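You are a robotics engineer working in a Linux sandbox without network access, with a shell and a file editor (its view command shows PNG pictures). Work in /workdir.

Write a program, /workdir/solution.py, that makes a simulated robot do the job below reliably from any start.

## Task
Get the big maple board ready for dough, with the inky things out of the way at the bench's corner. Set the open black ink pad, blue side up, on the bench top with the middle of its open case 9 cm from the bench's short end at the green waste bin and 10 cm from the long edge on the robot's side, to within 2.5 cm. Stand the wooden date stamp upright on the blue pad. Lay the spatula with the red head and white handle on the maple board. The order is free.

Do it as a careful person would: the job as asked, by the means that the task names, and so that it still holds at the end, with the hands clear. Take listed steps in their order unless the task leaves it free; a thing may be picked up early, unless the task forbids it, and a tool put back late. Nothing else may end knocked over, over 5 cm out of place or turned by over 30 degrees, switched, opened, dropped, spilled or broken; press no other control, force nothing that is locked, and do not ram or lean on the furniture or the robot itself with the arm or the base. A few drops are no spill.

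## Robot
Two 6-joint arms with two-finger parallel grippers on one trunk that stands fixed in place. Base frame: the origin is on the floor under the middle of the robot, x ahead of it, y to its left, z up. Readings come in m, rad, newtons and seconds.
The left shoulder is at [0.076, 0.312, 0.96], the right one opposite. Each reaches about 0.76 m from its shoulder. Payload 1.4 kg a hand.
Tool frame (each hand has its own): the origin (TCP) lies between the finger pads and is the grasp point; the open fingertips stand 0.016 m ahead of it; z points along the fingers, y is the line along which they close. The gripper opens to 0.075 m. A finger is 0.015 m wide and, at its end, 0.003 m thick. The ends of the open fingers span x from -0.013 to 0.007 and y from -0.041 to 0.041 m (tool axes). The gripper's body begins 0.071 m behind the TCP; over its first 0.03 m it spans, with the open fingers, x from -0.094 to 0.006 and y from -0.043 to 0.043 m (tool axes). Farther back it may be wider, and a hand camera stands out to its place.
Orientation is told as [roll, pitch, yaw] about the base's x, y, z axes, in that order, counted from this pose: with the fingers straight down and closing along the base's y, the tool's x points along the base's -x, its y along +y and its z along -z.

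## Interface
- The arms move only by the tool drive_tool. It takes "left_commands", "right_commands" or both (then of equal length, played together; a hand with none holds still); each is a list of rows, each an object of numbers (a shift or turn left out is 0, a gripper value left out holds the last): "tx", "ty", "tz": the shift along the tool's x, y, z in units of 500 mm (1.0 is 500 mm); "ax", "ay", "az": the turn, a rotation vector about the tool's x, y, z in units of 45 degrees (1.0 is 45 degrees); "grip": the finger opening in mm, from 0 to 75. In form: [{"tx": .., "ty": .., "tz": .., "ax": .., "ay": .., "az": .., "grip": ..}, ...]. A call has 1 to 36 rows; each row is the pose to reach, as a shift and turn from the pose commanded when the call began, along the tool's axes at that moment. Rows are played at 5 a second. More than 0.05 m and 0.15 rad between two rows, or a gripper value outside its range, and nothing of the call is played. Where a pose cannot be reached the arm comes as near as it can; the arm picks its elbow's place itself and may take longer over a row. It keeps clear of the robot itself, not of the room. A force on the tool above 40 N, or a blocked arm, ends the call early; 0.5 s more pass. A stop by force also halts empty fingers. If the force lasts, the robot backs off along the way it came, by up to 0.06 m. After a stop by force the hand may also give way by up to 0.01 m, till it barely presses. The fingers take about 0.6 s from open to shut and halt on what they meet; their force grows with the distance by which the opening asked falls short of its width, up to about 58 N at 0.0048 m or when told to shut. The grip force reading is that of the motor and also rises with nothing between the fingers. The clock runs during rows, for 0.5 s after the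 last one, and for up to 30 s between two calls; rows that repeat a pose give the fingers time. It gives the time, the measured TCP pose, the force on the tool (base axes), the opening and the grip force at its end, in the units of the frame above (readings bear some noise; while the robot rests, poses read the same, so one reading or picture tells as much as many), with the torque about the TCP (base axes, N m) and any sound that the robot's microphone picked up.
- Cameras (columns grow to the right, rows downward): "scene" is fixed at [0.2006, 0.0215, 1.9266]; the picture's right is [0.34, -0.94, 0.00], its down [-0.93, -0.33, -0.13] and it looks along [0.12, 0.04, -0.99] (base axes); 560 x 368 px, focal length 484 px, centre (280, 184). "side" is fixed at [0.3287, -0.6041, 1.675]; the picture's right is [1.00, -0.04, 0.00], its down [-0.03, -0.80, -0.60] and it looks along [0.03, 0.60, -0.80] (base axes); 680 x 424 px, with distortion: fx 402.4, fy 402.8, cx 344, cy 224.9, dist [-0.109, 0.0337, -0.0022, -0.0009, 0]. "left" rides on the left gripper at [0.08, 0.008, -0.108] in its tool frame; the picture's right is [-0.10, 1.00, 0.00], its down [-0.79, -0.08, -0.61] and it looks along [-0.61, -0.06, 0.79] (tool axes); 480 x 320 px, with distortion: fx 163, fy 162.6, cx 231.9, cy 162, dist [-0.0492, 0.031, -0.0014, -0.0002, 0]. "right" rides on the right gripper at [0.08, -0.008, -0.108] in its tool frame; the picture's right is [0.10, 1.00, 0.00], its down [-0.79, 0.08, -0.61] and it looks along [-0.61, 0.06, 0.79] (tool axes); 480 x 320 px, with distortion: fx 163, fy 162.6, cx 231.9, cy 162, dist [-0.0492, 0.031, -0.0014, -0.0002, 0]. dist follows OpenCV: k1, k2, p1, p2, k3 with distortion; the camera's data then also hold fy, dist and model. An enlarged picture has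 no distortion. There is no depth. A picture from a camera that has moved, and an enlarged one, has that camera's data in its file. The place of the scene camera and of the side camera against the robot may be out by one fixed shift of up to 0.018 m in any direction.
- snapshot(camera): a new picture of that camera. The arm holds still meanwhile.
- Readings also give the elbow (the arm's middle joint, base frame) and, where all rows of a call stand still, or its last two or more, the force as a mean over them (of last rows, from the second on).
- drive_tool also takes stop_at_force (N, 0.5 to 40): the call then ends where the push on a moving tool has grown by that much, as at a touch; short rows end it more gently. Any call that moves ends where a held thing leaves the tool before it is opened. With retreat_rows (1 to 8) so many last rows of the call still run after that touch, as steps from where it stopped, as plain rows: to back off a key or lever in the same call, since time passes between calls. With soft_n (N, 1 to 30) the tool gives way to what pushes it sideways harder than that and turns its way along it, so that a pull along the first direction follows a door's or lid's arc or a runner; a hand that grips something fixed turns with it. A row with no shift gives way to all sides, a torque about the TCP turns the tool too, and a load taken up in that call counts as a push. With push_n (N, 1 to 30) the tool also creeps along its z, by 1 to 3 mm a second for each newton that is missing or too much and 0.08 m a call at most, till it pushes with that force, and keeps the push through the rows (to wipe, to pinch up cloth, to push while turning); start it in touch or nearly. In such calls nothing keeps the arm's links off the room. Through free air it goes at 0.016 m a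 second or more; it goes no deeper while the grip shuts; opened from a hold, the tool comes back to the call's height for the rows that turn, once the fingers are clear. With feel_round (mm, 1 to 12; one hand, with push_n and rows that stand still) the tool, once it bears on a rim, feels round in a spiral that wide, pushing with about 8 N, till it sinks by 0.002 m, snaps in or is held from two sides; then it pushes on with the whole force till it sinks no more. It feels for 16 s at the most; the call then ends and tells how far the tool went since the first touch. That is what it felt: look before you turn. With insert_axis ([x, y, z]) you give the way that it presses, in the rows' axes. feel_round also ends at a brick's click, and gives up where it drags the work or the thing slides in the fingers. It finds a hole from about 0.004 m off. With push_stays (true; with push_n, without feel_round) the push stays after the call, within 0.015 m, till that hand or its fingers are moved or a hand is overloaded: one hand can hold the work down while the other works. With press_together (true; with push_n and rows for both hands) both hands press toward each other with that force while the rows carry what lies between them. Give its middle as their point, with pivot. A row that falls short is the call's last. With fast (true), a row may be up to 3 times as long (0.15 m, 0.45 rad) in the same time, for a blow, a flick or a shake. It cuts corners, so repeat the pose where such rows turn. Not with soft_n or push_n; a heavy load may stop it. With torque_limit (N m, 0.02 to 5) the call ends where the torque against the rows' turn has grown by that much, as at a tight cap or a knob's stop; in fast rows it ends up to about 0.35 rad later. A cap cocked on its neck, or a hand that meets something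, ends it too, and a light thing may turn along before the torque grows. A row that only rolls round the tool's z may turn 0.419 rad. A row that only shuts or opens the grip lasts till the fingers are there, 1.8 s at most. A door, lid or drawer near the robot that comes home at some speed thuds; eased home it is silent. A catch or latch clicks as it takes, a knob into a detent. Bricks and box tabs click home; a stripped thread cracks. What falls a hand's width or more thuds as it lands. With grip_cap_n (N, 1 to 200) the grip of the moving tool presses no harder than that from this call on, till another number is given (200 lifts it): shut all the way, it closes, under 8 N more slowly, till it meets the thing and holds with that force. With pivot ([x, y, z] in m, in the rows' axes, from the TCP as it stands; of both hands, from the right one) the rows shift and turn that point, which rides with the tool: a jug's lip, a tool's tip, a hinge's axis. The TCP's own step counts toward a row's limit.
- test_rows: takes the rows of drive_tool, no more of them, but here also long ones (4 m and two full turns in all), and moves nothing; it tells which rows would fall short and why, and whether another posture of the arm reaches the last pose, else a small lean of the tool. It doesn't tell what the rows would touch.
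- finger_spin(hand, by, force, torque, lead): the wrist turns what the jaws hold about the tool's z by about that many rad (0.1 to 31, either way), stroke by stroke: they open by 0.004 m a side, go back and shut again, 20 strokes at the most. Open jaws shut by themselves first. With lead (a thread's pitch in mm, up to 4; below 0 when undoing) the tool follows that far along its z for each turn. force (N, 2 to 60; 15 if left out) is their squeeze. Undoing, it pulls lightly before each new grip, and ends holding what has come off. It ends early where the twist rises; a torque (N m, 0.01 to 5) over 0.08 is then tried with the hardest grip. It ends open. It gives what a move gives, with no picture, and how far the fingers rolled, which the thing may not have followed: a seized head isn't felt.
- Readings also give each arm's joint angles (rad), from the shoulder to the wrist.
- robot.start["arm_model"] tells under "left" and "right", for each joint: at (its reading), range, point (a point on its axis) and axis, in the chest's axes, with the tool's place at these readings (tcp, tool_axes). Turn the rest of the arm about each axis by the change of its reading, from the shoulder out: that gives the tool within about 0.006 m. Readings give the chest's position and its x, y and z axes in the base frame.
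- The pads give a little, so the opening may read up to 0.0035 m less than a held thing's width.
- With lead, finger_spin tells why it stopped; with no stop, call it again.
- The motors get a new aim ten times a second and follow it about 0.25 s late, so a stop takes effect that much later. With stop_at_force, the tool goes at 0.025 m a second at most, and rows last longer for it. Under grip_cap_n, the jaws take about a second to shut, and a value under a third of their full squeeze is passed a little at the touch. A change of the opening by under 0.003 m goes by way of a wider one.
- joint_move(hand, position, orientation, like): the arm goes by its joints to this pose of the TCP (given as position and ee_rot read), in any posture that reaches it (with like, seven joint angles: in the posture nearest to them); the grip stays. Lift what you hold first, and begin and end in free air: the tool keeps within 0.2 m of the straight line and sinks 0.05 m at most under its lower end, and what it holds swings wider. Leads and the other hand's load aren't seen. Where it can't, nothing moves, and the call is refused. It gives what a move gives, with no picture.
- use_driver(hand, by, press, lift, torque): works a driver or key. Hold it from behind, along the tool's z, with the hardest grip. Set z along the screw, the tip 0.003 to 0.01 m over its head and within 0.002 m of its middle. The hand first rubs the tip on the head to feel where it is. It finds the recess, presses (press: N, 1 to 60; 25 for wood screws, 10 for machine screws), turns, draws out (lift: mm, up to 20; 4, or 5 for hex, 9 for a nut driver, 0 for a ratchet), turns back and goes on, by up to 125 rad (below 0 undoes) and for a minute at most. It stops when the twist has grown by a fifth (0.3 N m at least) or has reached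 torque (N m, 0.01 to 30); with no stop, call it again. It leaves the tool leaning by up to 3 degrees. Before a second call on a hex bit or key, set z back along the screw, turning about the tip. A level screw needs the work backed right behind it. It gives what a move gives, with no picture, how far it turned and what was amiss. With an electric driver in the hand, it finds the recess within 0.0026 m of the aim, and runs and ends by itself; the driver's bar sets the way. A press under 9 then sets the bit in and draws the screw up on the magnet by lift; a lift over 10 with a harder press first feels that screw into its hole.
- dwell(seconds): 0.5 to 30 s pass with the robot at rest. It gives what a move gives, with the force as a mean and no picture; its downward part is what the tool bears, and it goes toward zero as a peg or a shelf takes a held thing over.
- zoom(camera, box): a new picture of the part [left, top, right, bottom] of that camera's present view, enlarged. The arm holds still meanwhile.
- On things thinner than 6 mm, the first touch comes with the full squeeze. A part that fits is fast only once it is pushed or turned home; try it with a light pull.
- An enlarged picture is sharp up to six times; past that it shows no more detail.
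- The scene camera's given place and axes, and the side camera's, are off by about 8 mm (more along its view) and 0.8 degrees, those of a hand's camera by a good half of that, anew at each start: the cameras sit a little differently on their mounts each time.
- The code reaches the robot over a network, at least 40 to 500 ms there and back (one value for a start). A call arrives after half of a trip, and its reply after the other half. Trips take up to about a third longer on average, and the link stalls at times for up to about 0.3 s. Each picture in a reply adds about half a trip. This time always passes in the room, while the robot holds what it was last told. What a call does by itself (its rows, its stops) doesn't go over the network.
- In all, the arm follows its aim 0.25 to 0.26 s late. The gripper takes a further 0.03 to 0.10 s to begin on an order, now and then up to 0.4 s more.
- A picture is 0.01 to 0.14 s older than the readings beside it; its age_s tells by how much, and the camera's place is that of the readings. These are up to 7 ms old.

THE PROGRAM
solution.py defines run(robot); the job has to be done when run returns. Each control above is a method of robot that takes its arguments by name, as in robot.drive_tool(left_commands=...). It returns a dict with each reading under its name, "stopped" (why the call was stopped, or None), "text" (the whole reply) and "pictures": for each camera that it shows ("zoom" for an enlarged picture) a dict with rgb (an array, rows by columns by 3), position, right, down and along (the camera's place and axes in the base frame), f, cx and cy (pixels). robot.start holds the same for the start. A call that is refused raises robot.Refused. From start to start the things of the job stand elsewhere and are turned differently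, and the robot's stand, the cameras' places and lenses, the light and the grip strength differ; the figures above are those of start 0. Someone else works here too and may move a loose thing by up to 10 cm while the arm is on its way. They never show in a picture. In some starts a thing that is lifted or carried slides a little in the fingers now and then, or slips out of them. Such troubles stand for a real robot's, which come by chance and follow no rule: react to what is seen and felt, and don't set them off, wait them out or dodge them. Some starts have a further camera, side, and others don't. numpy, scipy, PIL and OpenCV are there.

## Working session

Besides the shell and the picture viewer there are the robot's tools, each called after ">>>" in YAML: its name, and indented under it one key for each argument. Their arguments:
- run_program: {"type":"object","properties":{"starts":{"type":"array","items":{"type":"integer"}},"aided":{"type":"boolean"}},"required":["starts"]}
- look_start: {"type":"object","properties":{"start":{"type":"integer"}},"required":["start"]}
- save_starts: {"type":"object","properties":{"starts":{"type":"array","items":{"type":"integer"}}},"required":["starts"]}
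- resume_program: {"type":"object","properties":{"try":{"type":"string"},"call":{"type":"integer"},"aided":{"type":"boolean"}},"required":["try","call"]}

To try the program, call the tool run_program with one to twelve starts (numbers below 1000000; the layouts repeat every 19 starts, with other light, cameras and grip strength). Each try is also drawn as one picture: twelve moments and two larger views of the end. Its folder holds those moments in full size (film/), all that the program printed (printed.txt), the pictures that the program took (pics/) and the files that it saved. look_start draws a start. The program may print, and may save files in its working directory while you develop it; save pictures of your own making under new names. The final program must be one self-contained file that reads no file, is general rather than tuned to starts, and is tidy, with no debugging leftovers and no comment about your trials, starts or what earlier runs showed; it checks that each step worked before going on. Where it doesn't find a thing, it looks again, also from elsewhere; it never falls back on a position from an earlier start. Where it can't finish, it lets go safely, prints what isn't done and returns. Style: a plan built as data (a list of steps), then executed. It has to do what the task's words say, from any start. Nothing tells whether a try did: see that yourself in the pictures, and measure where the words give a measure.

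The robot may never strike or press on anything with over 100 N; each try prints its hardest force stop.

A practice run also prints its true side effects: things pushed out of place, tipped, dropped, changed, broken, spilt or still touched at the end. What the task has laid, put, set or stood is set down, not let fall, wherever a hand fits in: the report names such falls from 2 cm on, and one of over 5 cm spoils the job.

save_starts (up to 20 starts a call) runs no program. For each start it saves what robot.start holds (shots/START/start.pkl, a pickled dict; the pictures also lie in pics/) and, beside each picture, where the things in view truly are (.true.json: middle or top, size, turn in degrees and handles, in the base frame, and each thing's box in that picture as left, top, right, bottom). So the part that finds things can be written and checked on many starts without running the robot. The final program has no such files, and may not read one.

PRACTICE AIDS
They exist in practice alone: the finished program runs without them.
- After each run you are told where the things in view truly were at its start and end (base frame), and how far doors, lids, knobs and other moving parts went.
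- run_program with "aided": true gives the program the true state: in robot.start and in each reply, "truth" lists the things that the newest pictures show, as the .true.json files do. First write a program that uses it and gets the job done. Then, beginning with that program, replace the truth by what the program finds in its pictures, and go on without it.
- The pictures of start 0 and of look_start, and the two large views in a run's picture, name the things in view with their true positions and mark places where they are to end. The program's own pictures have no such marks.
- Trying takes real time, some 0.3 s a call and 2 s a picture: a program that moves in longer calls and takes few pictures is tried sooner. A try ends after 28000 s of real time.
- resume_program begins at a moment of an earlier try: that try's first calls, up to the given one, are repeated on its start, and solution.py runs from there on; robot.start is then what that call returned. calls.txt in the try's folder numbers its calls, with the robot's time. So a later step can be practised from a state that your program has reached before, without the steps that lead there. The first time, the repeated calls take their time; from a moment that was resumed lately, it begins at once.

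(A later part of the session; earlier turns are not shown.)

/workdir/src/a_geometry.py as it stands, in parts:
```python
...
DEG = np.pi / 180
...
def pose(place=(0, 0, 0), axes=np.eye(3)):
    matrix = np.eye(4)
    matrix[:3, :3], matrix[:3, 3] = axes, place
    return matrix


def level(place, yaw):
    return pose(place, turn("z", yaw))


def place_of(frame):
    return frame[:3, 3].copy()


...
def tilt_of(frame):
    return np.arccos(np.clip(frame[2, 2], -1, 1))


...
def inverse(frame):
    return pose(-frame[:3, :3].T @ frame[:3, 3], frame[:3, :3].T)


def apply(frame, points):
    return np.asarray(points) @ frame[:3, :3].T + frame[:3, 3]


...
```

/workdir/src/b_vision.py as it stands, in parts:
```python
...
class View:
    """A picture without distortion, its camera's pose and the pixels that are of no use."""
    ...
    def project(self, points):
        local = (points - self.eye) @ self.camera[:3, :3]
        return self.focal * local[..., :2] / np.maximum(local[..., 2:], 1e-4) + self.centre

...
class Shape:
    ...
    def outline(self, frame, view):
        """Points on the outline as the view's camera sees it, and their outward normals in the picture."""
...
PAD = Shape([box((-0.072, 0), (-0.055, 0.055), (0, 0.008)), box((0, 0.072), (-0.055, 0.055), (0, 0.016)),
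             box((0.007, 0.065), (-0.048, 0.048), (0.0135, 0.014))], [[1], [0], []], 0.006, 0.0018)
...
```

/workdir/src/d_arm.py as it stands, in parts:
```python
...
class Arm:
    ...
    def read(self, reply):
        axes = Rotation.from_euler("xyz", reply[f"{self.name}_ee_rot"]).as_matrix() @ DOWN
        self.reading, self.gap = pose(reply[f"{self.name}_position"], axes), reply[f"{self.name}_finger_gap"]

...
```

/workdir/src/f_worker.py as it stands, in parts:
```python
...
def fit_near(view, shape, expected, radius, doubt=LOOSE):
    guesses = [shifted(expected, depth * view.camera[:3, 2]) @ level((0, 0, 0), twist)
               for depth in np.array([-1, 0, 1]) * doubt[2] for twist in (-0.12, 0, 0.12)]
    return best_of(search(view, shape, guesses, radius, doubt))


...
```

```bash
cd /workdir && cat src/f_worker.py; cat w/dev.py; cat w/build.sh w/sum.sh
```

```text
# ---------------------------------------------------------------- looking

SURE = 0.66


def fit_near(view, shape, expected, radius, doubt=LOOSE):
    guesses = [shifted(expected, depth * view.camera[:3, 2]) @ level((0, 0, 0), twist)
               for depth in np.array([-1, 0, 1]) * doubt[2] for twist in (-0.12, 0, 0.12)]
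    return best_of(search(view, shape, guesses, radius, doubt))


class Observer:
    """The robot with what it knows: where maps the names of things and furniture to their poses."""

    def __init__(self, robot):
        self.left, self.right = self.arms = [Arm(robot, name) for name in ("left", "right")]
        self.cameras = [Camera(robot, name) for name in ("scene", "side") if name in robot.start["pictures"]]
        self.where, self.set_by_hand, self.trusted_camera = {}, set(), None

    def clear_hands(self, but=None):
        for arm in self.arms:
            if arm is not but and not arm.parked:
                arm.park()

    def bring(self, arm, target):
        """Takes a hand high over everything to a pose in free air."""
        self.clear_hands(but=arm)
        target = arm.within_reach(target)
        if arm.parked:
            arm.swing(arm.drawn_in(arm.bearing(target)), target)
        else:
            arm.rise()
            arm.swing(target)

    def support(self, place, hint=0.0):
        """The height of the board or of the bench, whichever lies at that place; hint > 0 speaks for the board."""
        on_board = "board" not in self.where or margin_on_board(self.where["board"], place) + hint > 0
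        return BOARD_TOP if on_board else BENCH_HEIGHT

    def rest_height(self, thing, place):
        """The height of what bears a thing that is seen with its foot at about that place."""
        pad = self.where.get(INK_PAD.name)
        if thing is DATE_STAMP and pad is not None:
            if (abs(apply(inverse(pad), place) - FELT_MIDDLE)[:2] < FELT_SIZE / 2).all():
                return apply(pad, FELT_MIDDLE)[2]
        return self.support(place, place[2] - (BOARD_TOP + BENCH_HEIGHT) / 2)

    def places_around(self, frame, xs=(-0.06, 0, 0.06), ys=(-0.06, 0, 0.06)):
        return np.array([np.r_[place[:2], self.support(place)] for place in place_of(frame) + box(xs, ys, [0])])

    def views(self):
        """Views of the bench as (camera, view, doubt): from the fixed cameras, then from the raised hands."""
        self.clear_hands()
        for camera in self.cameras:
            yield camera, camera.view(), RESTING
        for arm, bearing in itertools.product(self.arms[::-1], (-30 * DEG, -5 * DEG)):
            self.bring(arm, shifted(arm.drawn_in(arm.side * bearing), 0.02 * UP))
            yield None, arm.view(), LOOSE

    def find_furniture(self):
        for camera, view, doubt in self.views():
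            pad = find_pad(view, self.support, doubt, None)
            board = find_board(view.without(PAD.placed(pad.pose), 0.004), place_of(pad.pose))
            if merit(pad) > SURE and board.score > 0.5:
                near = shifted(board.pose, -BOARD_SIZE * [0.5, 0.5, 1] - [0.1, 0.1, 0])
                corner = find_corner(view, place_of(near), 0.25)
                self.where.update(board=board.pose, corner=corner.pose if corner.score > 0.6 else near)
                self.trusted_camera = camera if corner.score > 0.6 else None
                return
        raise Trouble("the board with the ink pad is not to be seen")

    def view_of_corner(self, corner):
        """Brings the right hand's camera straight above the bench's corner, where its errors count least."""
        arm, self.right.opening = self.right, WIDE_OPEN
        above = arm.within_reach(pose(place_of(corner) + [0.055, 0.055, 0.07], attitude(45 * DEG, 0)))
        if apart(arm.pose, above, 0.12, 1.2) > 1:
            self.bring(arm, at_height(above, SAFE_HEIGHT))
        arm.go(above, 0.02)
        return arm.view()

    def measure_corner(self):
        """Ties the hands' readings to the place where the fixed camera sees the corner."""
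        corner = self.where["corner"]
        for _ in range(5):
            view = self.view_of_corner(corner)
            found = find_corner(view, view.eye, 0.13)
            corner = found.pose if found.score > 0.6 else shifted(corner, [0, -0.06, 0])
            if found.score > 0.6 and norm((place_of(corner) - view.eye)[:2]) < 0.035:
                if not self.trusted_camera or apart(corner, self.where["corner"], 0.08, np.inf) > 1:
                    self.where["corner"] = level(place_of(corner), yaw_of(self.where["board"]))
                    self.trusted_camera = None
                self.right.pin(corner, self.where["corner"])
                self.left.correction[:2] = self.right.correction[:2]
                return
        raise Trouble("the bench's corner is not to be seen")

    def gauge_pad(self):
        """Measures the pad against both edges of the bench in one picture."""
        arm, view = self.right, self.view_of_corner(self.where["corner"])
        self.sight(arm, INK_PAD, view)
        view = View(view.rgb, arm.pose @ arm.mount, view.focal, view.centre, view.blind)
        found = find_corner(view.without(PAD.placed(self.where[INK_PAD.name]), 0.003), view.eye, 0.13)
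        if found.score < 0.6:
            raise Trouble("the bench's edges do not show beside the pad")
        self.where[INK_PAD.name] = self.where["corner"] @ inverse(found.pose) @ self.where[INK_PAD.name]

    def get_ready(self):
        for arm in self.arms:
            for bearing in (125, 110, 95):
                arm.park(bearing * DEG)
                if arm.find_fingers():
                    break
        self.find_furniture()
        self.measure_corner()

    def spot(self, thing, camera, view, doubt):
        """Looks for a thing anywhere in a view, and takes a closer look where the camera allows it."""
        places = self.places_around(self.where["board"], np.linspace(-0.18, 0.09, 4), np.linspace(-0.41, 0.21, 7))
        found = thing.finder(view, self.support, doubt, places)
        if camera and found.score > 0 and (thing is DATE_STAMP or merit(found) < SURE):
            place = place_of(found.pose)
            guess = shifted(found.pose, view.on_plane(view.project(place), self.rest_height(thing, place)) - place)
            near = camera.close_up(apply(guess, thing.shape.middle), norm(thing.shape.high) + 0.01)
            found = fit_near(near, thing.shape, guess, 0.01, doubt)
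        return found

    def survey(self):
        """Finds the things anew, looking from further places as long as one of them is missing."""
        sought = THINGS
        for camera, view, doubt in self.views():
            for thing in sought:
                found = self.spot(thing, camera, view, doubt)
                if merit(found) < SURE:
                    continue
                # The hand's own measure stands unless the thing is now clearly elsewhere.
                if thing.name in self.set_by_hand and camera is self.trusted_camera:
                    if apart(found.pose, self.where[thing.name], 0.025, np.inf) > 1:
                        self.set_by_hand.remove(thing.name)
                if thing.name not in self.set_by_hand:
                    self.where[thing.name] = found.pose
            sought = [thing for thing in THINGS if thing.name not in self.where]
            if not sought:
                break

    def forget(self, thing):
        self.where.pop(thing.name, None)
        self.set_by_hand.discard(thing.name)

    def sight(self, arm, thing, view, trust=0.0):
        """Measures a resting thing in a hand's view. Being level at a known height, it also tells the hand's true
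        tilt and height; within trust of its known place, it is the hand that is taken to be off, not the thing."""
        expected = self.where[thing.name]
        found = fit_near(view, thing.shape, expected, 0.04)
        if merit(found) < 0.85:
            other = thing.finder(view, self.support, LOOSE, self.places_around(expected))
            if merit(other) > merit(found) + 0.02:
                found = fit_near(view, thing.shape, other.pose, 0.01)
        if merit(found) < SURE:
            raise Trouble(f"the {arm.name} hand does not see the {thing.name}")
        from_tool = inverse(arm.pose) @ found.pose
        if thing is DATE_STAMP and apart(found.pose, expected, np.inf, 90 * DEG) > 1:
            from_tool = from_tool @ level((0, 0, 0), np.pi)
        if tilt_of(found.pose) < 10 * DEG:
            arm.correction[3:] += np.cross(found.pose[:3, 2], UP)
            place = place_of(arm.pose @ from_tool)
            arm.correction[2] += self.rest_height(thing, place) - place[2]
            if norm((place - place_of(expected))[:2]) < trust:
                arm.pin(arm.pose @ from_tool, expected)
        self.where[thing.name] = arm.pose @ from_tool

    def mind_stamp(self, view):
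        """Notes where the stamp now stands, so that other loads are carried around it."""
        places = self.places_around(self.where[DATE_STAMP.name])
        found = find_stamp(view, self.support, doubts(0.02, 0.004, 2, 10), places)
        if merit(found) > SURE + 0.06:
            self.where[DATE_STAMP.name] = found.pose


# ---------------------------------------------------------------- handling

class Worker(Observer):
    """Moves things. goals_of turns what is known into a list of (cost, pose) at which a thing may end."""

    def choose(self, thing, goals_of, earlier):
        """A grip that reaches a goal, or else a free spot on the board nearer to it; and the goals that it serves."""
        planner, goals = Planner(self.where, thing), goals_of(self.where)
        choice = planner.best_choice(self.arms, thing.grips, goals, earlier)
        if not choice and goals:
            goals_of = functools.partial(spots_on_board, thing=thing, wish=place_of(goals[0][1]))
            choice = planner.best_choice(self.arms, thing.grips + thing.spare_grips, goals_of(self.where), earlier)
        if not choice:
            raise Trouble(f"no hand can get at the {thing.name}")
        return choice, goals_of

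    def approach(self, thing, goals_of):
        """Brings the open fingers to the thing in stages, looking after each, and follows it if it has moved."""
        choice, aims = None, 0
        for _ in range(14):
            choice, served = self.choose(thing, goals_of, choice)
            arm, grasp = choice.arm, self.where[thing.name] @ choice.grip
            poised = shifted(grasp, 0.016 * thing.flat * UP)
            near = arm.within_reach(shifted(grasp, 0.015 * UP - 0.03 * grasp[:3, 2]))
            above = arm.within_reach(at_height(shifted(near, -0.03 * grasp[:3, 2]), SAFE_HEIGHT))
            miss, arm.opening = apart(arm.pose, poised, 0.003, 0.09), thing.opening
            if miss < 0.6 + 0.4 * aims + 0.6 * thing.flat:
                return choice, served
            if miss < 4 or apart(arm.pose, near, 0.016, 0.22) < 1:
                arm.go(poised, 0.008, within=0.002)
                aims += 1
            elif apart(arm.pose, above, 0.05, 0.5) < 1 or apart(arm.pose, near, 0.025, 0.4) < 1:
                arm.go(near, within=0.006)
            else:
                self.bring(arm, above)
            view = arm.view()
            if thing is INK_PAD and DATE_STAMP.name in self.where:
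                self.mind_stamp(view)
            self.sight(arm, thing, view, 0.02 * (thing is INK_PAD and thing.name in self.set_by_hand))
        raise Trouble(f"the hand did not get to the {thing.name}")

    def check_hold(self, arm, thing, grip):
        """How the thing now sits in the fingers, and a view of what lies beyond it."""
        if arm.gap < thing.width[0] / 3:
            raise Trouble(f"the {thing.name} is no longer in the hand")
        view = arm.view()
        guesses = [arm.pose @ pose(axes=turn("y", swing * DEG)) @ inverse(grip) for swing in range(-24, 25, 6)]
        found = best_of(search(view, thing.shape, guesses, 0.02, doubts(0.008, 0.008, 5, 5)))
        if merit(found) > SURE:
            grip = inverse(found.pose) @ arm.pose
        return grip, view.without(thing.shape.placed(arm.pose @ inverse(grip)), 0.0015)

    def pick_up(self, arm, thing, grip):
        """Grasps the thing and lifts it a little; gives the grip that came of it."""
        start = self.where[thing.name]
        if thing.flat:
            arm.touch_down(start @ grip, 0.012)
        arm.set_fingers(0)
        if not thing.width[0] < arm.gap < thing.width[1]:
            raise Trouble(f"the fingers missed the {thing.name}")
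        grip = inverse(start) @ arm.pose
        arm.go(shifted(arm.pose, LIFT * UP), 0.008, within=0.006)
        return self.check_hold(arm, thing, grip)[0]

    def carry(self, arm, thing, grip, goals_of):
        planner, now = Planner(self.where, thing), arm.pose @ inverse(grip)
        goal = planner.best_goal(arm, grip, goals_of(self.where)).goal
        cost, way = planner.best_way(arm, grip, level(place_of(now), yaw_of(now)), goal)
        arm.follow(way, 0.014)
        return goal

    def set_down(self, arm, thing, grip, goal, goals_of):
        """Lowers the thing in two stages, aiming anew before each, and lets go once it rests."""
        for _ in range(2):
            grip, view = self.check_hold(arm, thing, grip)
            if goals_of is stamp_goals:
                self.sight(arm, INK_PAD, view, np.inf)
            arm.go(shifted(goal @ grip, 0.016 * UP), 0.008, within=0.003)
        arm.touch_down(goal @ grip, 0.03)
        arm.correction[2] += (goal @ grip - arm.pose)[2, 3]
        self.where[thing.name] = goal
        arm.set_fingers(min(arm.gap + 0.012, thing.opening) if thing.flat else thing.opening)
        raised = shifted(arm.pose, 0.025 * UP)
        arm.follow([raised, shifted(raised, -0.03 * raised[:3, 2])], 0.008)
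        self.sight(arm, thing, arm.view())
        self.set_by_hand.add(thing.name)

    def transfer(self, thing, goals_of):
        """Moves a thing to the best of its goals or, where no grip reaches one, a stage toward them."""
        choice, goals_of = self.approach(thing, goals_of)
        grip = self.pick_up(choice.arm, thing, choice.grip)
        goal = self.carry(choice.arm, thing, grip, goals_of)
        self.set_down(choice.arm, thing, grip, goal, goals_of)
        if goals_of is pad_goals:
            self.gauge_pad()

    def let_go(self):
        """Sets down whatever a hand still holds, right where it is."""
        for arm in self.arms:
            if arm.opening == 0:
                if arm.gap > 0.0007:
                    arm.touch_down(arm.pose, 0.08)
                arm.set_fingers(min(arm.gap + 0.016, WIDE_OPEN))


# ---- dev wrapper
import pickle, traceback
np.set_printoptions(precision=3, suppress=True, linewidth=170)
_TR = {}; _LOG = open('log.txt', 'w'); _N = [0]; _IMS = []; _REC = []
def _log(*a): print(f'[{_N[0]}]', *a, file=_LOG, flush=True)
def _tp(name):
    name = {'spatula': 'red spatula', 'corner': 'maple bench'}.get(name, name)
    if name not in _TR: return np.eye(4)
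    t = _TR[name]; c = np.array(t['centre']); y = t.get('yaw', 0) * DEG
    if name == 'maple bench': return level([c[0] - .381, c[1] - 1.37, .88], 0)
    return level([c[0], c[1], t['foot_top_z'][0] if 'foot_top_z' in t else c[2]], {'ink pad': y - np.pi / 2, 'date stamp': y, 'red spatula': y + np.pi}[name])
def _tt(name):
    t = _TR.get({'spatula': 'red spatula'}.get(name, name), {})
    return f"TRUE {t.get('centre')} yaw {t.get('yaw')} tilt {t.get('tilt')} z {t.get('foot_top_z')}"
def _f(v): return '(' + ' '.join('%.0f' % x for x in v[:3] * 1000) + ' | ' + ' '.join('%.1f' % x for x in v[3:] / DEG) + ')'
def _p(F): return '%s h%.0f l%.0f r%.0f' % (F[:3, 3], np.arctan2(-F[0, 1], F[1, 1]) / DEG, np.arccos(-F[2, 2] * .99999) / DEG, np.arcsin(F[2, 1]) / DEG)
def _draw(view, items, label):
    im = (view.rgb * (1 - .4 * view.blind[..., None])).astype(np.uint8).copy()
    for shape, T in items:
        for q in view.project(shape.outline(T, view)[0]):
            if abs(q).max() < 3000: cv2.circle(im, (int(round(q[0])), int(round(q[1]))), 0, (0, 255, 0), -1)
    cv2.putText(im, f'{_N[0]} {label}', (100, 40), 0, .5, (255, 0, 255), 1)
    cv2.imwrite(f'o{_N[0]:03d}_{label.replace(" ", "")}.jpg', im[..., ::-1], [cv2.IMWRITE_JPEG_QUALITY, 92])
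class _Robot:
    def __init__(s, r): s.r = r; s.start = r.start; s.Refused = r.Refused; s.take(r.start)
    def take(s, d):
        for t in d.get('truth') or []:
            if 'centre' in t: _TR[t['name']] = t
    def __getattr__(s, n):
        def f(**k):
            d = getattr(s.r, n)(**k); _N[0] += 1; s.take(d); s.last = d
            if d.get('stopped'): _log('STOPPED', d['stopped'])
            if 'sound' in d.get('text', '').lower(): _log('SOUND', [l for l in d['text'].split('\n') if 'sound' in l.lower()])
            return d
        return f
def _wrap(cls, name, after=None, before=None):
    old = getattr(cls, name)
    def new(self, *a, **k):
        if before: before(self, *a, **k)
        try: r = old(self, *a, **k)
        except Trouble as e:
            if not getattr(e, 'told', 0): _log('TROUBLE in', name, e); e.told = 1
            if name == 'sight': _draw(a[2], [(a[1].shape, self.where[a[1].name])], 'FAIL' + a[1].name)
            raise
        if after: after(self, r, *a, **k)
        return r
    setattr(cls, name, new)
_best = [NOTHING]
_search = search
def search(*a, **k):
    r = _search(*a, **k)
    if r and merit(r[0]) > merit(_best[0]): _best[0] = r[0]
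    return r
def _reset(*a, **k): _best[0] = NOTHING
def _sc(): return '%.2f/%.2f' % _best[0][1:]
def _a_play(s, r, P):
    d = s.robot.last
    _log('   play', s.name[0], len(P), _p(s.reading), 'lag', _f(difference(s.command, s.reading)), 'F', d[s.name + '_contact_force'], 'gap', s.gap, d[s.name + '_gripper_force'])
def _keep(kind, arm, thing, view, expected): _REC.append(dict(n=_N[0], kind=kind, thing=thing.name, view=(view.rgb, view.camera, view.focal, view.centre, view.blind.astype(np.float16)), expected=expected, tool=arm and arm.pose, truth=dict(_TR)))
def _b_sight(s, arm, thing, view, *a, **k): _reset(); _keep('sight', arm, thing, view, s.where[thing.name])
def _a_sight(s, r, arm, thing, view, *a, **k):
    _log('sight', thing.name, _sc(), 'err', _f(difference(_tp(thing.name), s.where[thing.name])), 'corr', _f(arm.correction), _tt(thing.name))
    _draw(view, [(thing.shape, view.camera @ inverse(arm.pose @ arm.mount) @ s.where[thing.name])], thing.name)
def _a_hold(s, r, arm, thing, grip):
    now = arm.pose @ inverse(r[0])
    _log('hold', thing.name, _sc(), 'change', _f(difference(arm.pose @ inverse(grip), now)), 'tilt %.1f' % (tilt_of(now) / DEG), 'err', _f(difference(_tp(thing.name), now)), _tt(thing.name))
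    _draw(r[1], [(thing.shape, now)], 'hold')
def _a_spot(s, r, thing, camera, *a):
    _log('spot', thing.name, camera and camera.name, '%.2f/%.2f' % r[1:], 'err', _f(difference(_tp(thing.name), r.pose)), _tt(thing.name))
_wrap(Arm, 'play', _a_play)
_wrap(Arm, 'find_fingers', lambda s, r: _log('fingers', s.name, r, _sc(), s.mount[:3, 3] * 1000), _reset)
_wrap(Arm, 'touch_down', lambda s, r, t, *a, **k: _log('touched', _f(difference(t, s.pose))))
_wrap(Worker, 'sight', _a_sight, _b_sight)
_wrap(Worker, 'check_hold', _a_hold, _reset)
_wrap(Worker, 'spot', _a_spot)
_wrap(Worker, 'choose', lambda s, r, thing, g, *a: _log('choose', thing.name, r[0].arm.name, '%.1f' % r[0].cost, _p(s.where[thing.name] @ r[0].grip), '>', _p(r[0].goal @ r[0].grip), '' if r[1] is g else 'RELAY'))
_wrap(Worker, 'gauge_pad', lambda s, r: _log('GAUGE', ((place_of(s.where['ink pad']) - apply(s.where['corner'], PAD_GOAL)) * 1000).round(), 'true', ((place_of(_tp('ink pad')) - place_of(_tp('corner')) - PAD_GOAL) * 1000).round()))
_wrap(Worker, 'transfer', lambda s, r, t, g: _log('DID', t.name)); _wrap(Worker, 'let_go'); _wrap(Worker, 'get_ready'); _wrap(Worker, 'survey')
_fc = find_corner
def find_corner(view, *a):
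    r = _fc(view, *a); _log('corner %.2f' % r.score, 'err', _f(difference(_tp('corner'), r.pose)), 'eye', view.eye - place_of(r.pose))
    _draw(view, [(Shape([box((0, .2), (0, .2), (-.001, 0))], [[]], .004, .003), r.pose)], 'corner'); return r
_run = run
def run(robot):
    R = _Robot(robot)
    try: _run(R)
    except Exception: _log('CRASH', traceback.format_exc()); print(traceback.format_exc())
    pad = place_of(_tp('ink pad')) - place_of(_tp('corner')) - PAD_GOAL; st = inverse(_tp('ink pad')) @ _tp('date stamp')
    _log('END t', R.last.get('t'), 'pad', (pad * 1000).round(), 'yaw %.0f' % (yaw_of(_tp('ink pad')) / DEG), 'stamp', ((st[:3, 3] - FELT_MIDDLE) * 1000).round(), 'yaw %.0f' % (wrap(yaw_of(st) - np.pi / 2, np.pi) / DEG), 'tilt', _TR.get('date stamp', {}).get('tilt'),
         'spatula', ((place_of(_tp('spatula')) - place_of(_tp('corner')) - [.216, .449, .03]) * 1000).round())
    pickle.dump(_REC, open('rec.pkl', 'wb'))
#!/bin/bash
cd /workdir
if [ "$1" = final ]; then cat src/*.py > solution.py; else cat src/*.py w/dev.py $1 > solution.py; fi
python3 -c "import ast;ast.parse(open('solution.py').read())" && wc -l solution.py
#!/bin/bash
for f in /workdir/runs/$1*/log.txt; do echo "== $(basename $(dirname $f))"; grep -E "TROUBLE|STOPPED|SOUND|CRASH|GAUGE|END|${2:-zzzz}" $f | cut -c1-${3:-170}; done
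```

```bash
cd /workdir && grep -vE "^\[[0-9]+\]    play" runs/014_start0/log.txt | cut -c1-190 | head -50; echo; sed -n 1,75p runs/014_start5/log.txt | cut -c1-200 | tail -58
```

```text
[3] fingers left True 0.63/1.00 [  72.788   10.74  -106.575]
[6] fingers right True 0.66/1.00 [  78.397   -8.031 -103.637]
[7] corner 0.88 err (-8 5 0 | 0.0 0.0 0.0) eye [-0.079  0.317  1.047]
[10] corner 0.75 err (11 7 0 | 0.0 0.0 2.0) eye [-0.014 -0.008  0.174]
[13] spot ink pad scene 0.93/1.00 err (-10 1 -0 | -0.0 0.0 0.6) TRUE [0.534, -0.049, 0.918] yaw 90.0 tilt 0 z [0.91, 0.926]
[14] spot date stamp scene 0.84/1.00 err (-11 -2 -1 | -0.0 -0.0 0.0) TRUE [0.502, 0.067, 0.949] yaw 21.0 tilt 0 z [0.91, 0.988]
[14] spot spatula scene 0.86/1.00 err (-8 -4 -0 | 0.0 -0.0 0.2) TRUE [0.32, 0.097, 0.884] yaw -90.0 tilt 0 z [0.88, 0.888]
[14] choose ink pad right 0.9 [ 0.5   -0.103  0.929] h1 l26 r-0 > [ 0.355 -0.259  0.899] h-0 l26 r0 
[16] sight ink pad 0.95/1.00 err (-14 8 -0 | 0.1 0.0 0.9) corr (-17 -4 -6 | -1.8 4.8 -2.0) TRUE [0.534, -0.049, 0.918] yaw 90.0 tilt 0 z [0.91, 0.926]
[16] choose ink pad right 0.9 [ 0.496 -0.095  0.929] h1 l26 r0 > [ 0.355 -0.259  0.899] h-0 l26 r0 
[18] sight ink pad 0.92/0.83 err (-18 8 0 | 0.0 0.0 -0.5) corr (-17 -4 -9 | -2.3 5.6 -2.0) TRUE [0.513, -0.027, 0.918] yaw 90.0 tilt 0 z [0.91, 0.926]
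[18] choose ink pad right 0.9 [ 0.47  -0.073  0.929] h-0 l26 r0 > [ 0.355 -0.259  0.899] h-0 l26 r0 
[21] sight ink pad 0.95/1.00 err (-16 8 0 | -0.0 0.0 0.5) corr (-17 -4 -11 | -2.7 5.3 -2.0) TRUE [0.513, -0.027, 0.918] yaw 90.0 tilt 0 z [0.91, 0.926]
[21] choose ink pad right 0.9 [ 0.473 -0.073  0.929] h0 l26 r-0 > [ 0.355 -0.259  0.899] h-0 l26 r0 
[23] sight ink pad 0.94/0.90 err (-14 7 0 | -0.0 -0.0 -0.2) corr (-17 -4 -10 | -2.2 4.9 -2.0) TRUE [0.513, -0.027, 0.918] yaw 90.0 tilt 0 z [0.91, 0.926]
[23] choose ink pad right 0.9 [ 0.474 -0.074  0.929] h-0 l26 r-0 > [ 0.355 -0.259  0.899] h-0 l26 r0 
[26] sight ink pad 0.93/0.88 err (-15 6 0 | -0.0 0.0 0.7) corr (-17 -4 -10 | -2.2 4.2 -2.0) TRUE [0.513, -0.027, 0.918] yaw 90.0 tilt 0 z [0.91, 0.926]
[26] choose ink pad right 0.9 [ 0.474 -0.075  0.929] h1 l26 r-0 > [ 0.355 -0.259  0.899] h-0 l26 r0 
[33] touched (2 1 3 | 0.7 -1.5 -0.2)
[37] hold ink pad 0.94/0.70 change (2 1 1 | 0.7 -0.2 -0.9) tilt 0.6 err (-16 8 2 | 0.6 -0.0 0.0) TRUE [0.515, -0.028, 0.937] yaw 90.0 tilt 1 z [0.928, 0.946]
[39] hold ink pad 0.94/0.71 change (-0 0 0 | -0.4 0.3 0.7) tilt 0.5 err (-13 -1 3 | -0.2 0.4 0.6) TRUE [0.393, -0.203, 0.942] yaw 90.0 tilt 2 z [0.931, 0.954]
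[42] hold ink pad 0.91/0.72 change (-0 0 0 | 0.6 0.4 0.2) tilt 0.7 err (-13 -0 2 | 0.7 0.1 1.2) TRUE [0.393, -0.205, 0.906] yaw 89.0 tilt 3 z [0.895, 0.917]
[49] touched (3 1 1 | 0.4 -1.5 -0.1)
[52] sight ink pad 0.95/0.88 err (-12 0 0 | 0.0 -0.0 0.4) corr (-17 -4 -10 | -0.4 4.9 -2.0) TRUE [0.397, -0.206, 0.888] yaw 89.0 tilt 0 z [0.88, 0.896]
[54] sight ink pad 0.94/0.70 err (-16 6 0 | 0.0 0.1 0.7) corr (-17 -4 7 | -3.4 7.1 -2.0) TRUE [0.397, -0.206, 0.888] yaw 89.0 tilt 0 z [0.88, 0.896]
[54] corner 0.63 err (10 5 0 | 0.0 0.0 -1.0) eye [-0.01  -0.002  0.194]
[54] GAUGE [-20.   7.   0.] true [9. 4. 0.]
[54] DID ink pad
[57] spot ink pad scene 0.94/1.00 err (-8 3 -0 | 0.0 -0.0 0.9) TRUE [0.397, -0.206, 0.888] yaw 89.0 tilt 0 z [0.88, 0.896]
[58] spot date stamp scene 0.84/1.00 err (-11 -2 -1 | -0.0 -0.0 -0.1) TRUE [0.502, 0.067, 0.949] yaw 21.0 tilt 0 z [0.91, 0.988]
[58] spot spatula scene 0.85/1.00 err (-8 -4 -0 | 0.0 -0.0 0.3) TRUE [0.32, 0.097, 0.884] yaw -90.0 tilt 0 z [0.88, 0.888]
[58] choose date stamp right 0.1 [0.491 0.065 0.971] h41 l36 r-0 > [ 0.425 -0.203  0.956] h-70 l36 r0 
[60] sight date stamp 0.82/1.00 err (-19 13 -0 | -0.0 -0.0 -1.4) corr (-17 -4 -16 | -2.8 5.2 -2.0) TRUE [0.502, 0.067, 0.949] yaw 21.0 tilt 0 z [0.91, 0.988]
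[60] choose date stamp right 0.4 [0.483 0.08  0.972] h40 l44 r-0 > [ 0.425 -0.203  0.956] h-70 l44 r0 
[63] sight date stamp 0.82/1.00 err (-20 12 -0 | -0.0 -0.0 -1.1) corr (-17 -4 -21 | -2.3 4.8 -2.0) TRUE [0.502, 0.067, 0.949] yaw 21.0 tilt 0 z [0.91, 0.988]
[63] choose date stamp right 0.4 [0.482 0.079 0.972] h50 l44 r-0 > [ 0.425 -0.203  0.956] h-60 l44 r0 
[67] sight date stamp 0.85/1.00 err (-19 11 0 | -0.0 0.0 0.8) corr (-17 -4 -19 | -2.7 4.6 -2.0) TRUE [0.502, 0.067, 0.949] yaw 21.0 tilt 0 z [0.91, 0.988]
[67] choose date stamp right 0.2 [0.483 0.078 0.972] h52 l44 r0 > [ 0.425 -0.203  0.956] h-60 l44 r0 
[70] hold date stamp 0.83/0.83 change (0 3 -4 | 3.3 -3.0 -0.4) tilt 3.7 err (-18 11 1 | 2.9 -2.4 -0.4) TRUE [0.5, 0.068, 0.962] yaw 22.0 tilt 2 z [0.922, 1.002]
[73] hold date stamp 0.82/0.83 change (1 -1 -0 | -2.4 -1.8 -0.2) tilt 2.9 err (-21 1 -13 | -2.7 -1.1 -1.2) TRUE [0.445, -0.204, 0.977] yaw -88.0 tilt 2 z [0.937, 1.017]
[73] sight ink pad 0.95/0.43 err (-8 3 -0 | -0.0 -0.0 0.9) corr (-0 -4 -9 | -2.7 3.8 -2.4) TRUE [0.397, -0.206, 0.888] yaw 89.0 tilt 0 z [0.88, 0.896]
[76] hold date stamp 0.85/0.84 change (-2 3 1 | 4.8 3.7 1.3) tilt 6.2 err (-5 6 1 | 4.9 3.7 0.4) TRUE [0.429, -0.207, 0.952] yaw -89.0 tilt 5 z [0.91, 0.994]
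[76] sight ink pad 0.88/0.50 err (-8 3 -0 | 0.0 -0.1 0.9) corr (2 -8 -9 | -0.1 6.3 -2.8) TRUE [0.397, -0.206, 0.888] yaw 89.0 tilt 0 z [0.88, 0.896]
[84] touched (1 0 -1 | 1.2 -0.6 0.2)
[87] sight date stamp 0.91/1.00 err (-4 3 0 | -0.1 0.0 -1.2) corr (2 -8 -6 | -1.6 3.1 -2.8) TRUE [0.434, -0.207, 0.933] yaw -90.0 tilt 0 z [0.894, 0.972]
[87] DID date stamp
[90] spot ink pad scene 0.92/1.00 err (-8 2 -0 | 0.0 -0.0 0.9) TRUE [0.397, -0.206, 0.888] yaw 89.0 tilt 0 z [0.88, 0.896]
[91] spot date stamp scene 0.92/1.00 err (-9 2 -1 | 0.0 -0.0 -179.2) TRUE [0.434, -0.207, 0.933] yaw -90.0 tilt 0 z [0.894, 0.972]
[91] spot spatula scene 0.85/1.00 err (-8 -4 -0 | 0.0 -0.0 0.3) TRUE [0.32, 0.097, 0.884] yaw -90.0 tilt 0 z [0.88, 0.888]
[91] choose spatula left 1.6 [0.312 0.109 0.896] h-90 l12 r0 > [0.462 0.213 0.926] h-90 l12 r0 

[16] sight ink pad 0.96/0.98 err (8 -1 0 | -0.0 0.0 -0.4) corr (-1 3 -2 | 0.3 -0.2 0.0) TRUE [0.527, 0.034, 0.918] yaw 90.0 tilt 0 z [0.91, 0.926]
[16] choose ink pad right 1.8 [0.505 0.088 0.926] h-0 l50 r-0 > [ 0.407 -0.207  0.896] h-0 l50 r0 
[17]    play r 8 [0.482 0.086 0.969] h-0 l50 r1 lag (-2 0 7 | 0.8 -0.4 0.0) F [0.4, 1.4, 2.1] gap 0.0279 0.0
[18]    play r 2 [0.483 0.084 0.961] h-1 l50 r-0 lag (-2 -0 5 | 0.8 -0.3 -0.2) F [-2.6, -2.9, 0.4] gap 0.0279 0.0
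[19] sight ink pad 0.91/0.96 err (7 -1 0 | -0.0 0.0 -1.1) corr (-1 3 -3 | 0.4 -0.4 0.0) TRUE [0.527, 0.034, 0.918] yaw 90.0 tilt 0 z [0.91, 0.926]
[19] choose ink pad right 1.9 [0.505 0.088 0.926] h-1 l50 r-0 > [ 0.407 -0.207  0.896] h-0 l50 r0 
[20]    play r 5 [0.505 0.084 0.944] h-1 l50 r-1 lag (-2 -0 4 | 0.2 -0.3 -0.2) F [-4.6, -5.7, -2.2] gap 0.0279 0.1
[21]    play r 2 [0.507 0.086 0.944] h-1 l50 r-1 lag (-0 0 3 | 0.1 -0.6 -0.2) F [-5.6, -7.8, -2.4] gap 0.0279 0.1
[22]    play r 2 [0.507 0.086 0.945] h-1 l50 r-1 lag (1 1 2 | -0.1 -0.8 -0.1) F [1.3, 1.3, 0.7] gap 0.0279 0.1
[23] sight ink pad 0.86/0.94 err (7 -0 0 | -0.0 -0.0 -1.7) corr (-1 3 -4 | 0.7 -0.2 0.0) TRUE [0.527, 0.034, 0.918] yaw 90.0 tilt 0 z [0.91, 0.926]
[23] choose ink pad right 2.0 [0.505 0.089 0.926] h-2 l50 r-0 > [ 0.407 -0.207  0.896] h-0 l50 r0 
[24]    play r 3 [0.506 0.085 0.941] h-1 l50 r-1 lag (-0 -0 7 | 0.2 -0.4 0.2) F [-0.8, -0.3, 0.9] gap 0.0279 0.0
[25]    play r 2 [0.506 0.086 0.938] h-1 l50 r-1 lag (-0 -0 8 | 0.2 -0.5 0.2) F [0.2, 0.0, 1.8] gap 0.0279 0.0
[26]    play r 2 [0.506 0.086 0.936] h-1 l50 r-0 lag (0 1 9 | 0.3 -0.6 0.1) F [0.4, -0.5, 1.6] gap 0.0279 0.0
[27]    play r 2 [0.508 0.088 0.933] h-1 l50 r0 lag (2 3 11 | 0.8 -1.1 0.1) F [2.3, 3.9, 1.5] gap 0.0277 0.1
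[28]    play r 2 [0.512 0.09  0.933] h-2 l51 r1 lag (6 6 14 | 1.7 -2.2 -0.1) F [3.9, 5.3, 3.9] gap 0.0277 0.2
[29]    play r 3 [0.511 0.09  0.933] h-2 l51 r1 lag (6 5 9 | 1.6 -2.1 -0.1) F [0.1, 0.9, 1.2] gap 0.0277 0.1
[29] touched (5 4 3 | 1.5 -1.5 0.1)
[30]    play r 4 [0.511 0.089 0.933] h-2 l51 r1 lag (6 5 9 | 1.6 -2.1 -0.1) F [3.8, 5.1, 1.4] gap 0.002 57.5
[31]    play r 5 [0.509 0.086 0.943] h-2 l50 r0 lag (-2 -2 -7 | -0.6 0.7 -0.0) F [-2.9, -2.0, -1.9] gap 0.0018 57.0
[32]    play r 3 [0.51  0.089 0.952] h-2 l51 r1 lag (-3 -3 -7 | -0.6 1.3 0.1) F [-1.0, -0.9, 0.4] gap 0.0018 56.8
[33] hold ink pad 0.84/0.81 change (-1 -1 1 | 1.3 4.6 0.2) tilt 5.5 err (6 -4 5 | 1.1 5.3 -0.4) TRUE [0.525, 0.036, 0.935] yaw 89.0 tilt 2 z [0.925, 0.945]
[35]    play r 39 [ 0.41  -0.204  0.951] h-0 l55 r-0 lag (-5 -2 -3 | -0.3 1.2 -0.2) F [-1.9, 1.5, 0.8] gap 0.0018 57.2
[36] hold ink pad 0.92/0.75 change (-1 6 -5 | 1.2 -3.1 -1.1) tilt 2.8 err (5 0 0 | 1.5 -2.4 -2.3) TRUE [0.428, -0.255, 0.943] yaw 91.0 tilt 5 z [0.927, 0.959]
[37]    play r 5 [ 0.413 -0.209  0.923] h1 l53 r-1 lag (-3 -1 -2 | 0.0 0.7 -0.2) F [-1.9, -0.5, 0.2] gap 0.0018 57.2
[38]    play r 2 [ 0.415 -0.21   0.921] h1 l53 r-1 lag (-3 -1 -1 | 0.1 0.8 -0.1) F [0.0, 0.7, 1.1] gap 0.0018 57.4
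[39] hold ink pad 0.93/0.75 change (-1 1 0 | 0.0 0.1 -0.1) tilt 0.2 err (3 1 -4 | 0.1 0.2 -2.0) TRUE [0.434, -0.261, 0.913] yaw 92.0 tilt 2 z [0.901, 0.924]
[40]    play r 2 [ 0.415 -0.211  0.921] h1 l53 r-1 lag (-3 -1 -1 | 0.1 0.8 -0.1) F [-0.4, 0.4, 1.5] gap 0.0018 57.2
[41]    play r 3 [ 0.417 -0.211  0.916] h1 l53 r-1 lag (-2 -1 -0 | 0.2 0.6 -0.0) F [-0.5, 1.3, 1.6] gap 0.0018 56.9
[42]    play r 2 [ 0.415 -0.211  0.911] h1 l53 r-1 lag (-3 -1 -1 | 0.1 0.8 0.1) F [-0.1, 0.3, 2.0] gap 0.0018 57.3
[43]    play r 2 [ 0.416 -0.211  0.907] h1 l53 r-1 lag (-2 -1 -1 | 0.1 0.8 -0.0) F [-0.6, 0.4, 0.9] gap 0.0018 57.3
[44]    play r 2 [ 0.416 -0.211  0.903] h1 l53 r-1 lag (-2 -1 -1 | 0.1 0.8 -0.0) F [-0.4, 1.5, 2.0] gap 0.0018 57.3
[45]    play r 2 [ 0.416 -0.211  0.9  ] h1 l53 r-1 lag (-2 -1 -1 | 0.1 0.8 -0.0) F [-0.4, 0.5, 1.3] gap 0.0018 57.5
[46]    play r 2 [ 0.417 -0.211  0.899] h1 l53 r-1 lag (-1 -0 2 | 0.2 0.3 0.1) F [-0.2, 1.2, 1.9] gap 0.0018 56.9
[47]    play r 2 [ 0.419 -0.21   0.899] h1 l54 r-1 lag (2 1 7 | 0.4 -0.6 0.1) F [-0.1, 0.1, 5.7] gap 0.0018 57.3
[48]    play r 3 [ 0.419 -0.21   0.9  ] h1 l54 r-1 lag (2 1 2 | 0.4 -0.6 0.1) F [-0.1, 0.2, -0.2] gap 0.0018 57.2
[48] touched (4 1 -4 | 0.5 -1.3 0.2)
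[49]    play r 4 [ 0.419 -0.21   0.899] h1 l54 r-1 lag (2 1 2 | 0.3 -0.5 0.1) F [1.2, 0.6, -0.9] gap 0.0139 0.0
[50]    play r 9 [ 0.4   -0.209  0.947] h2 l55 r-1 lag (4 0 2 | 0.2 -0.5 0.1) F [2.1, 1.2, 0.6] gap 0.0139 0.1
[51] sight ink pad 0.93/1.00 err (2 1 0 | 0.0 0.0 -0.9) corr (-1 3 2 | 0.5 -1.0 0.0) TRUE [0.439, -0.261, 0.888] yaw 92.0 tilt 0 z [0.88, 0.896]
[52]    play r 7 [ 0.402 -0.208  1.045] h2 l56 r-1 lag (1 0 -5 | 0.1 0.3 -0.1) F [-0.5, -1.0, -3.3] gap 0.0749 0.0
[53]    play r 11 [ 0.365 -0.299  1.048] h44 l8 r-6 lag (-1 -0 0 | -0.1 -0.5 -0.3) F [-1.7, 0.7, -2.4] gap 0.0749 0.1
[54]    play r 7 [ 0.394 -0.298  0.949] h45 l1 r-0 lag (0 1 2 | -0.4 -0.6 -0.0) F [2.8, 1.3, 3.6] gap 0.0749 0.1
[55] sight ink pad 0.92/0.39 err (13 11 0 | 0.0 -0.0 2.4) corr (-1 3 17 | -1.2 -1.8 0.0) TRUE [0.528, -0.236, 0.888] yaw 92.0 tilt 0 z [0.88, 0.896]
[55] corner 0.90 err (4 -3 0 | 0.0 0.0 1.0) eye [-0.    -0.     0.195]
[55] GAUGE [101.  34.   0.] true [90. 24.  0.]
[55] DID ink pad
[56]    play r 6 [ 0.379 -0.298  1.03 ] h45 l5 r-4 lag (3 -0 -2 | 0.3 0.1 0.2) F [-2.2, 0.3, -1.3] gap 0.0749 0.2
[57]    play r 23 [-0.026 -0.546  1.054] h-109 l22 r-2 lag (2 1 1 | -0.1 -0.2 0.5) F [0.9, 1.2, 0.0] gap 0.0749 0.2
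[58] spot ink pad scene 0.94/1.00 err (-1 -1 -0 | -0.0 -0.0 1.0) TRUE [0.528, -0.236, 0.888] yaw 92.0 tilt 0 z [0.88, 0.896]
[59] spot date stamp scene 0.83/1.00 err (-0 1 0 | 0.0 0.0 0.8) TRUE [0.517, -0.087, 0.949] yaw 118.0 tilt 0 z [0.91, 0.988]
[59] spot spatula scene 0.85/1.00 err (-6 2 0 | 0.0 0.0 -0.2) TRUE [0.37, 0.047, 0.884] yaw -90.0 tilt 0 z [0.88, 0.888]
[59] choose ink pad right 0.9 [ 0.518 -0.282  0.899] h3 l26 r0 > [ 0.413 -0.315  0.899] h-0 l26 r0 
[60]    play r 21 [ 0.488 -0.287  1.033] h3 l24 r1 lag (-4 -1 0 | -0.3 0.6 -0.4) F [-6.0, -0.8, -3.0] gap 0.0277 0.0
[61] sight ink pad 0.95/1.00 err (11 10 -0 | -0.0 0.0 1.4) corr (6 11 10 | -0.8 -0.8 0.8) TRUE [0.528, -0.236, 0.888] yaw 92.0 tilt 0 z [0.88, 0.896]
[61] choose ink pad right 0.9 [ 0.518 -0.282  0.899] h3 l26 r-0 > [ 0.413 -0.315  0.899] h-0 l26 r0 
[62]    play r 8 [ 0.497 -0.292  0.929] h3 l25 r1 lag (-1 2 -2 | 0.1 0.3 0.0) F [3.6, 1.2, 0.5] gap 0.0277 0.1
[63] sight ink pad 0.93/0.88 err (11 10 0 | 0.0 0.0 1.4) corr (5 9 6 | -0.2 -1.2 0.7) TRUE [0.528, -0.236, 0.888] yaw 92.0 tilt 0 z [0.88, 0.896]
```

```bash
cd /workdir && ls runs/014_start0/*.jpg | head -40; cat w/mont.py
```

```text
runs/014_start0/o007_corner.jpg
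runs/014_start0/o010_corner.jpg
runs/014_start0/o016_inkpad.jpg
runs/014_start0/o018_inkpad.jpg
runs/014_start0/o021_inkpad.jpg
runs/014_start0/o023_inkpad.jpg
runs/014_start0/o026_inkpad.jpg
runs/014_start0/o037_hold.jpg
runs/014_start0/o039_hold.jpg
runs/014_start0/o042_hold.jpg
runs/014_start0/o052_inkpad.jpg
runs/014_start0/o054_corner.jpg
runs/014_start0/o054_inkpad.jpg
runs/014_start0/o060_datestamp.jpg
runs/014_start0/o063_datestamp.jpg
runs/014_start0/o067_datestamp.jpg
runs/014_start0/o070_hold.jpg
runs/014_start0/o073_hold.jpg
runs/014_start0/o073_inkpad.jpg
runs/014_start0/o076_hold.jpg
runs/014_start0/o076_inkpad.jpg
runs/014_start0/o087_datestamp.jpg
runs/014_start0/o093_spatula.jpg
runs/014_start0/o095_spatula.jpg
runs/014_start0/o098_spatula.jpg
runs/014_start0/o108_hold.jpg
runs/014_start0/o110_hold.jpg
runs/014_start0/o113_hold.jpg
runs/014_start0/o123_spatula.jpg
import sys
from PIL import Image, ImageDraw
out=sys.argv[1]; cols=int(sys.argv[2]); fs=sys.argv[3:]
sc=1.0
if fs[0].startswith('x'): sc=float(fs[0][1:]); fs=fs[1:]
ims=[Image.open(f).convert('RGB') for f in fs]
ims=[i.resize((int(i.width*sc),int(i.height*sc)),Image.LANCZOS) for i in ims]
w=max(i.width for i in ims);h=max(i.height for i in ims)
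W=Image.new('RGB',(w*cols,h*((len(ims)+cols-1)//cols)))
for k,i in enumerate(ims):
    ImageDraw.Draw(i).text((3,3),fs[k].replace('runs/','').replace('pics/',''),fill=(255,255,0))
    W.paste(i,((k%cols)*w,(k//cols)*h))
W.save(out)
```

```bash
cd /workdir && python3 w/mont.py /tmp/m.png 3 runs/014_start0/o010_corner.jpg runs/014_start0/o054_corner.jpg runs/014_start0/o054_inkpad.jpg $(ls runs/014_start33/*corner.jpg | tail -1) $(ls runs/014_start7/*corner.jpg | tail -1) $(ls runs/014_start5/*corner.jpg | tail -1)
```

```text
(no output)
```

View /tmp/m.png

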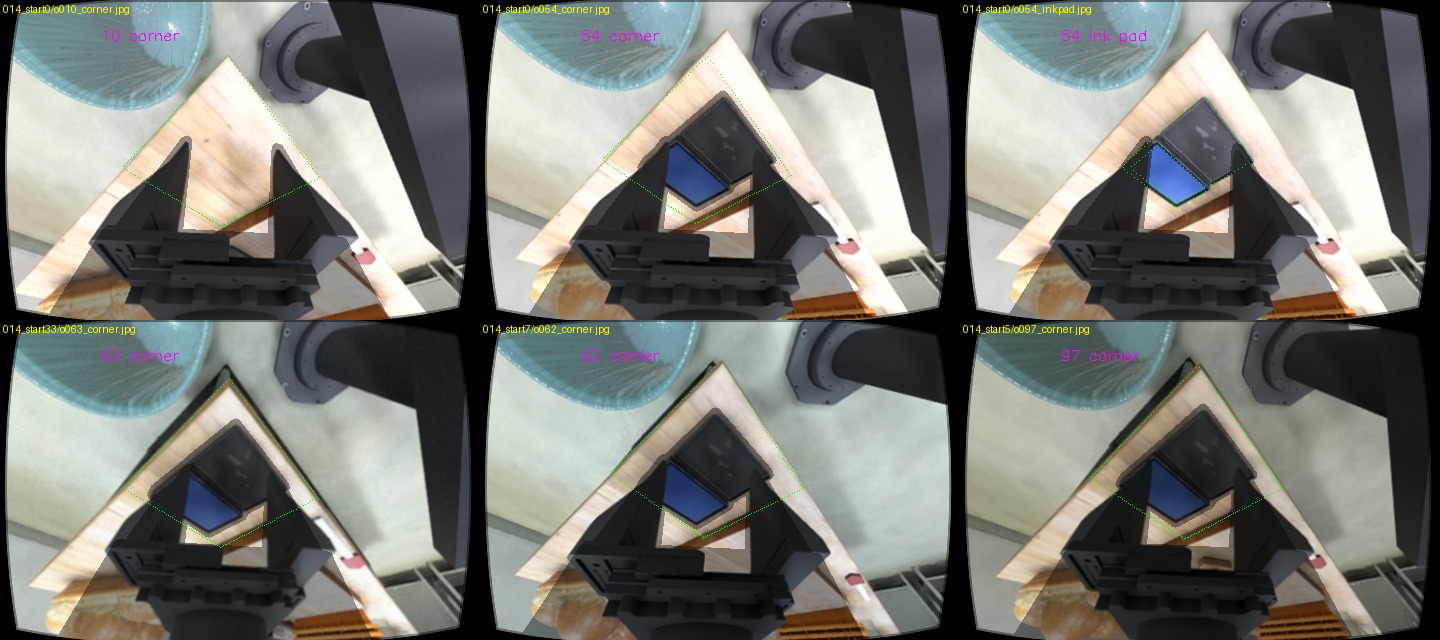

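```bash
cd /workdir && cat w/viz.py | head -40; cat > w/t.py <<'EOF'
import sys, pickle, glob
exec(''.join(open(f).read() for f in sorted(glob.glob('src/*.py'))))
np.set_printoptions(precision=3, suppress=True, linewidth=170)
ims=[]
for d,n in (('33',63),('7',62),('5',97),('0',54)):
    R=pickle.load(open(f'runs/014_start{d}/rec.pkl','rb'))
    r=[x for x in R if x['n']==n][0]
    v=View(*r['view'][:4], r['view'][4].astype(np.float32))
    f=fit_near(v,PAD,r['expected'],0.04)
    print(d,f.score,f.share,place_of(f.pose),tilt_of(f.pose)/DEG, r['truth']['ink pad']['centre'], r['truth']['maple bench']['centre'], r['truth']['maple bench'].get('yaw'))
    s=4
    im=cv2.resize(v.rgb[20:230,130:340],None,fx=s,fy=s,interpolation=cv2.INTER_CUBIC)
    t=r['truth']; c=np.array(t['maple bench']['centre']); corner=np.array([c[0]-.381,c[1]-1.37,.88])
    tp=level([*t['ink pad']['centre'][:2],.88],(t['ink pad']['yaw']-90)*DEG)
    T=f.pose@inverse(tp)
    pts=[PAD.outline(f.pose,v)[0], apply(T,corner+np.outer(np.arange(0,.2,.005),[1,0,0])), apply(T,corner+np.outer(np.arange(0,.2,.005),[0,1,0]))]
    for q in v.project(np.vstack(pts)):
        q=(q-[130,20]+.5)*s-.5; cv2.circle(im,(int(q[0]),int(q[1])),1,(0,255,0),-1)
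    ims.append(im)
cv2.imwrite('/tmp/m.png',np.hstack(ims[:2])[...,::-1])
EOF
python3 w/t.py
```

```text
from data import *
import glob as _g,os,time
if os.path.exists('/workdir/w/a.png'): os.remove('/workdir/w/a.png')
for _f in sorted(_g.glob('/workdir/src/*.py')): exec(compile(open(_f).read(),_f,'exec'))
def draw(view,items,P=None,half=None,n=200):
    if P is None: M=np.array([[1.,0,0],[0,1,0]]);sz=view.rgb.shape[1::-1]; 
    else:
        u,v=view.project(np.array(P));h=half*view.focal/view.depth(np.array(P));M=np.array([[2*h/n,0,u-h],[0,2*h/n,v-h]]);sz=(n,n)
    if P is None and half: M[:,:2]/=half;sz=(int(sz[0]*half),int(sz[1]*half))
    im=cv2.warpAffine((view.rgb*(1-.4*view.blind[...,None])+view.blind[...,None]*[0,50,0]).astype(np.uint8),M,sz,flags=cv2.INTER_LINEAR|cv2.WARP_INVERSE_MAP)
    for shape,T in items:
        for q in (view.project(shape.outline(T,view)[0])-M[:,2])/M[0,0]:
            if abs(q).max()<3000: cv2.circle(im,(int(round(q[0])),int(round(q[1]))),1 if P is None else 0,(0,255,0),-1)
    return im
def tp(T,name):
    if name=='maple board': return level(np.array(T['top']['top'])+[.02,-.03,0],0)
    t=T[name];c=np.array(t['centre']);y=t['yaw']*DEG
    if name=='maple bench': return level([c[0]-.381,c[1]-1.37,.88],0)
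    if name=='maple board': return level([c[0],c[1],.91],y-np.pi/2)
    return level([c[0],c[1],t['foot_top_z'][0]],{'ink pad':y-np.pi/2,'date stamp':y,'red spatula':y+np.pi}[name])
33 0.9265242516613237 0.6428571428571429 [ 0.429 -0.216  0.889] 1.754442363651757 [0.427, -0.219, 0.888] [0.719, 1.07, 0.44] 90.0
7 0.9347131088564726 0.7071428571428572 [ 0.54  -0.306  0.873] 2.688330776424458 [0.54, -0.314, 0.888] [0.819, 0.97, 0.44] 90.0
5 0.9316912875108752 0.7428571428571429 [ 0.437 -0.259  0.877] 2.4039090910424683 [0.429, -0.268, 0.888] [0.719, 1.02, 0.44] 90.0
0 0.9394386964976976 0.7021276595744681 [ 0.384 -0.195  0.867] 3.7480482520877185 [0.397, -0.206, 0.888] [0.669, 1.07, 0.44] 90.0
```

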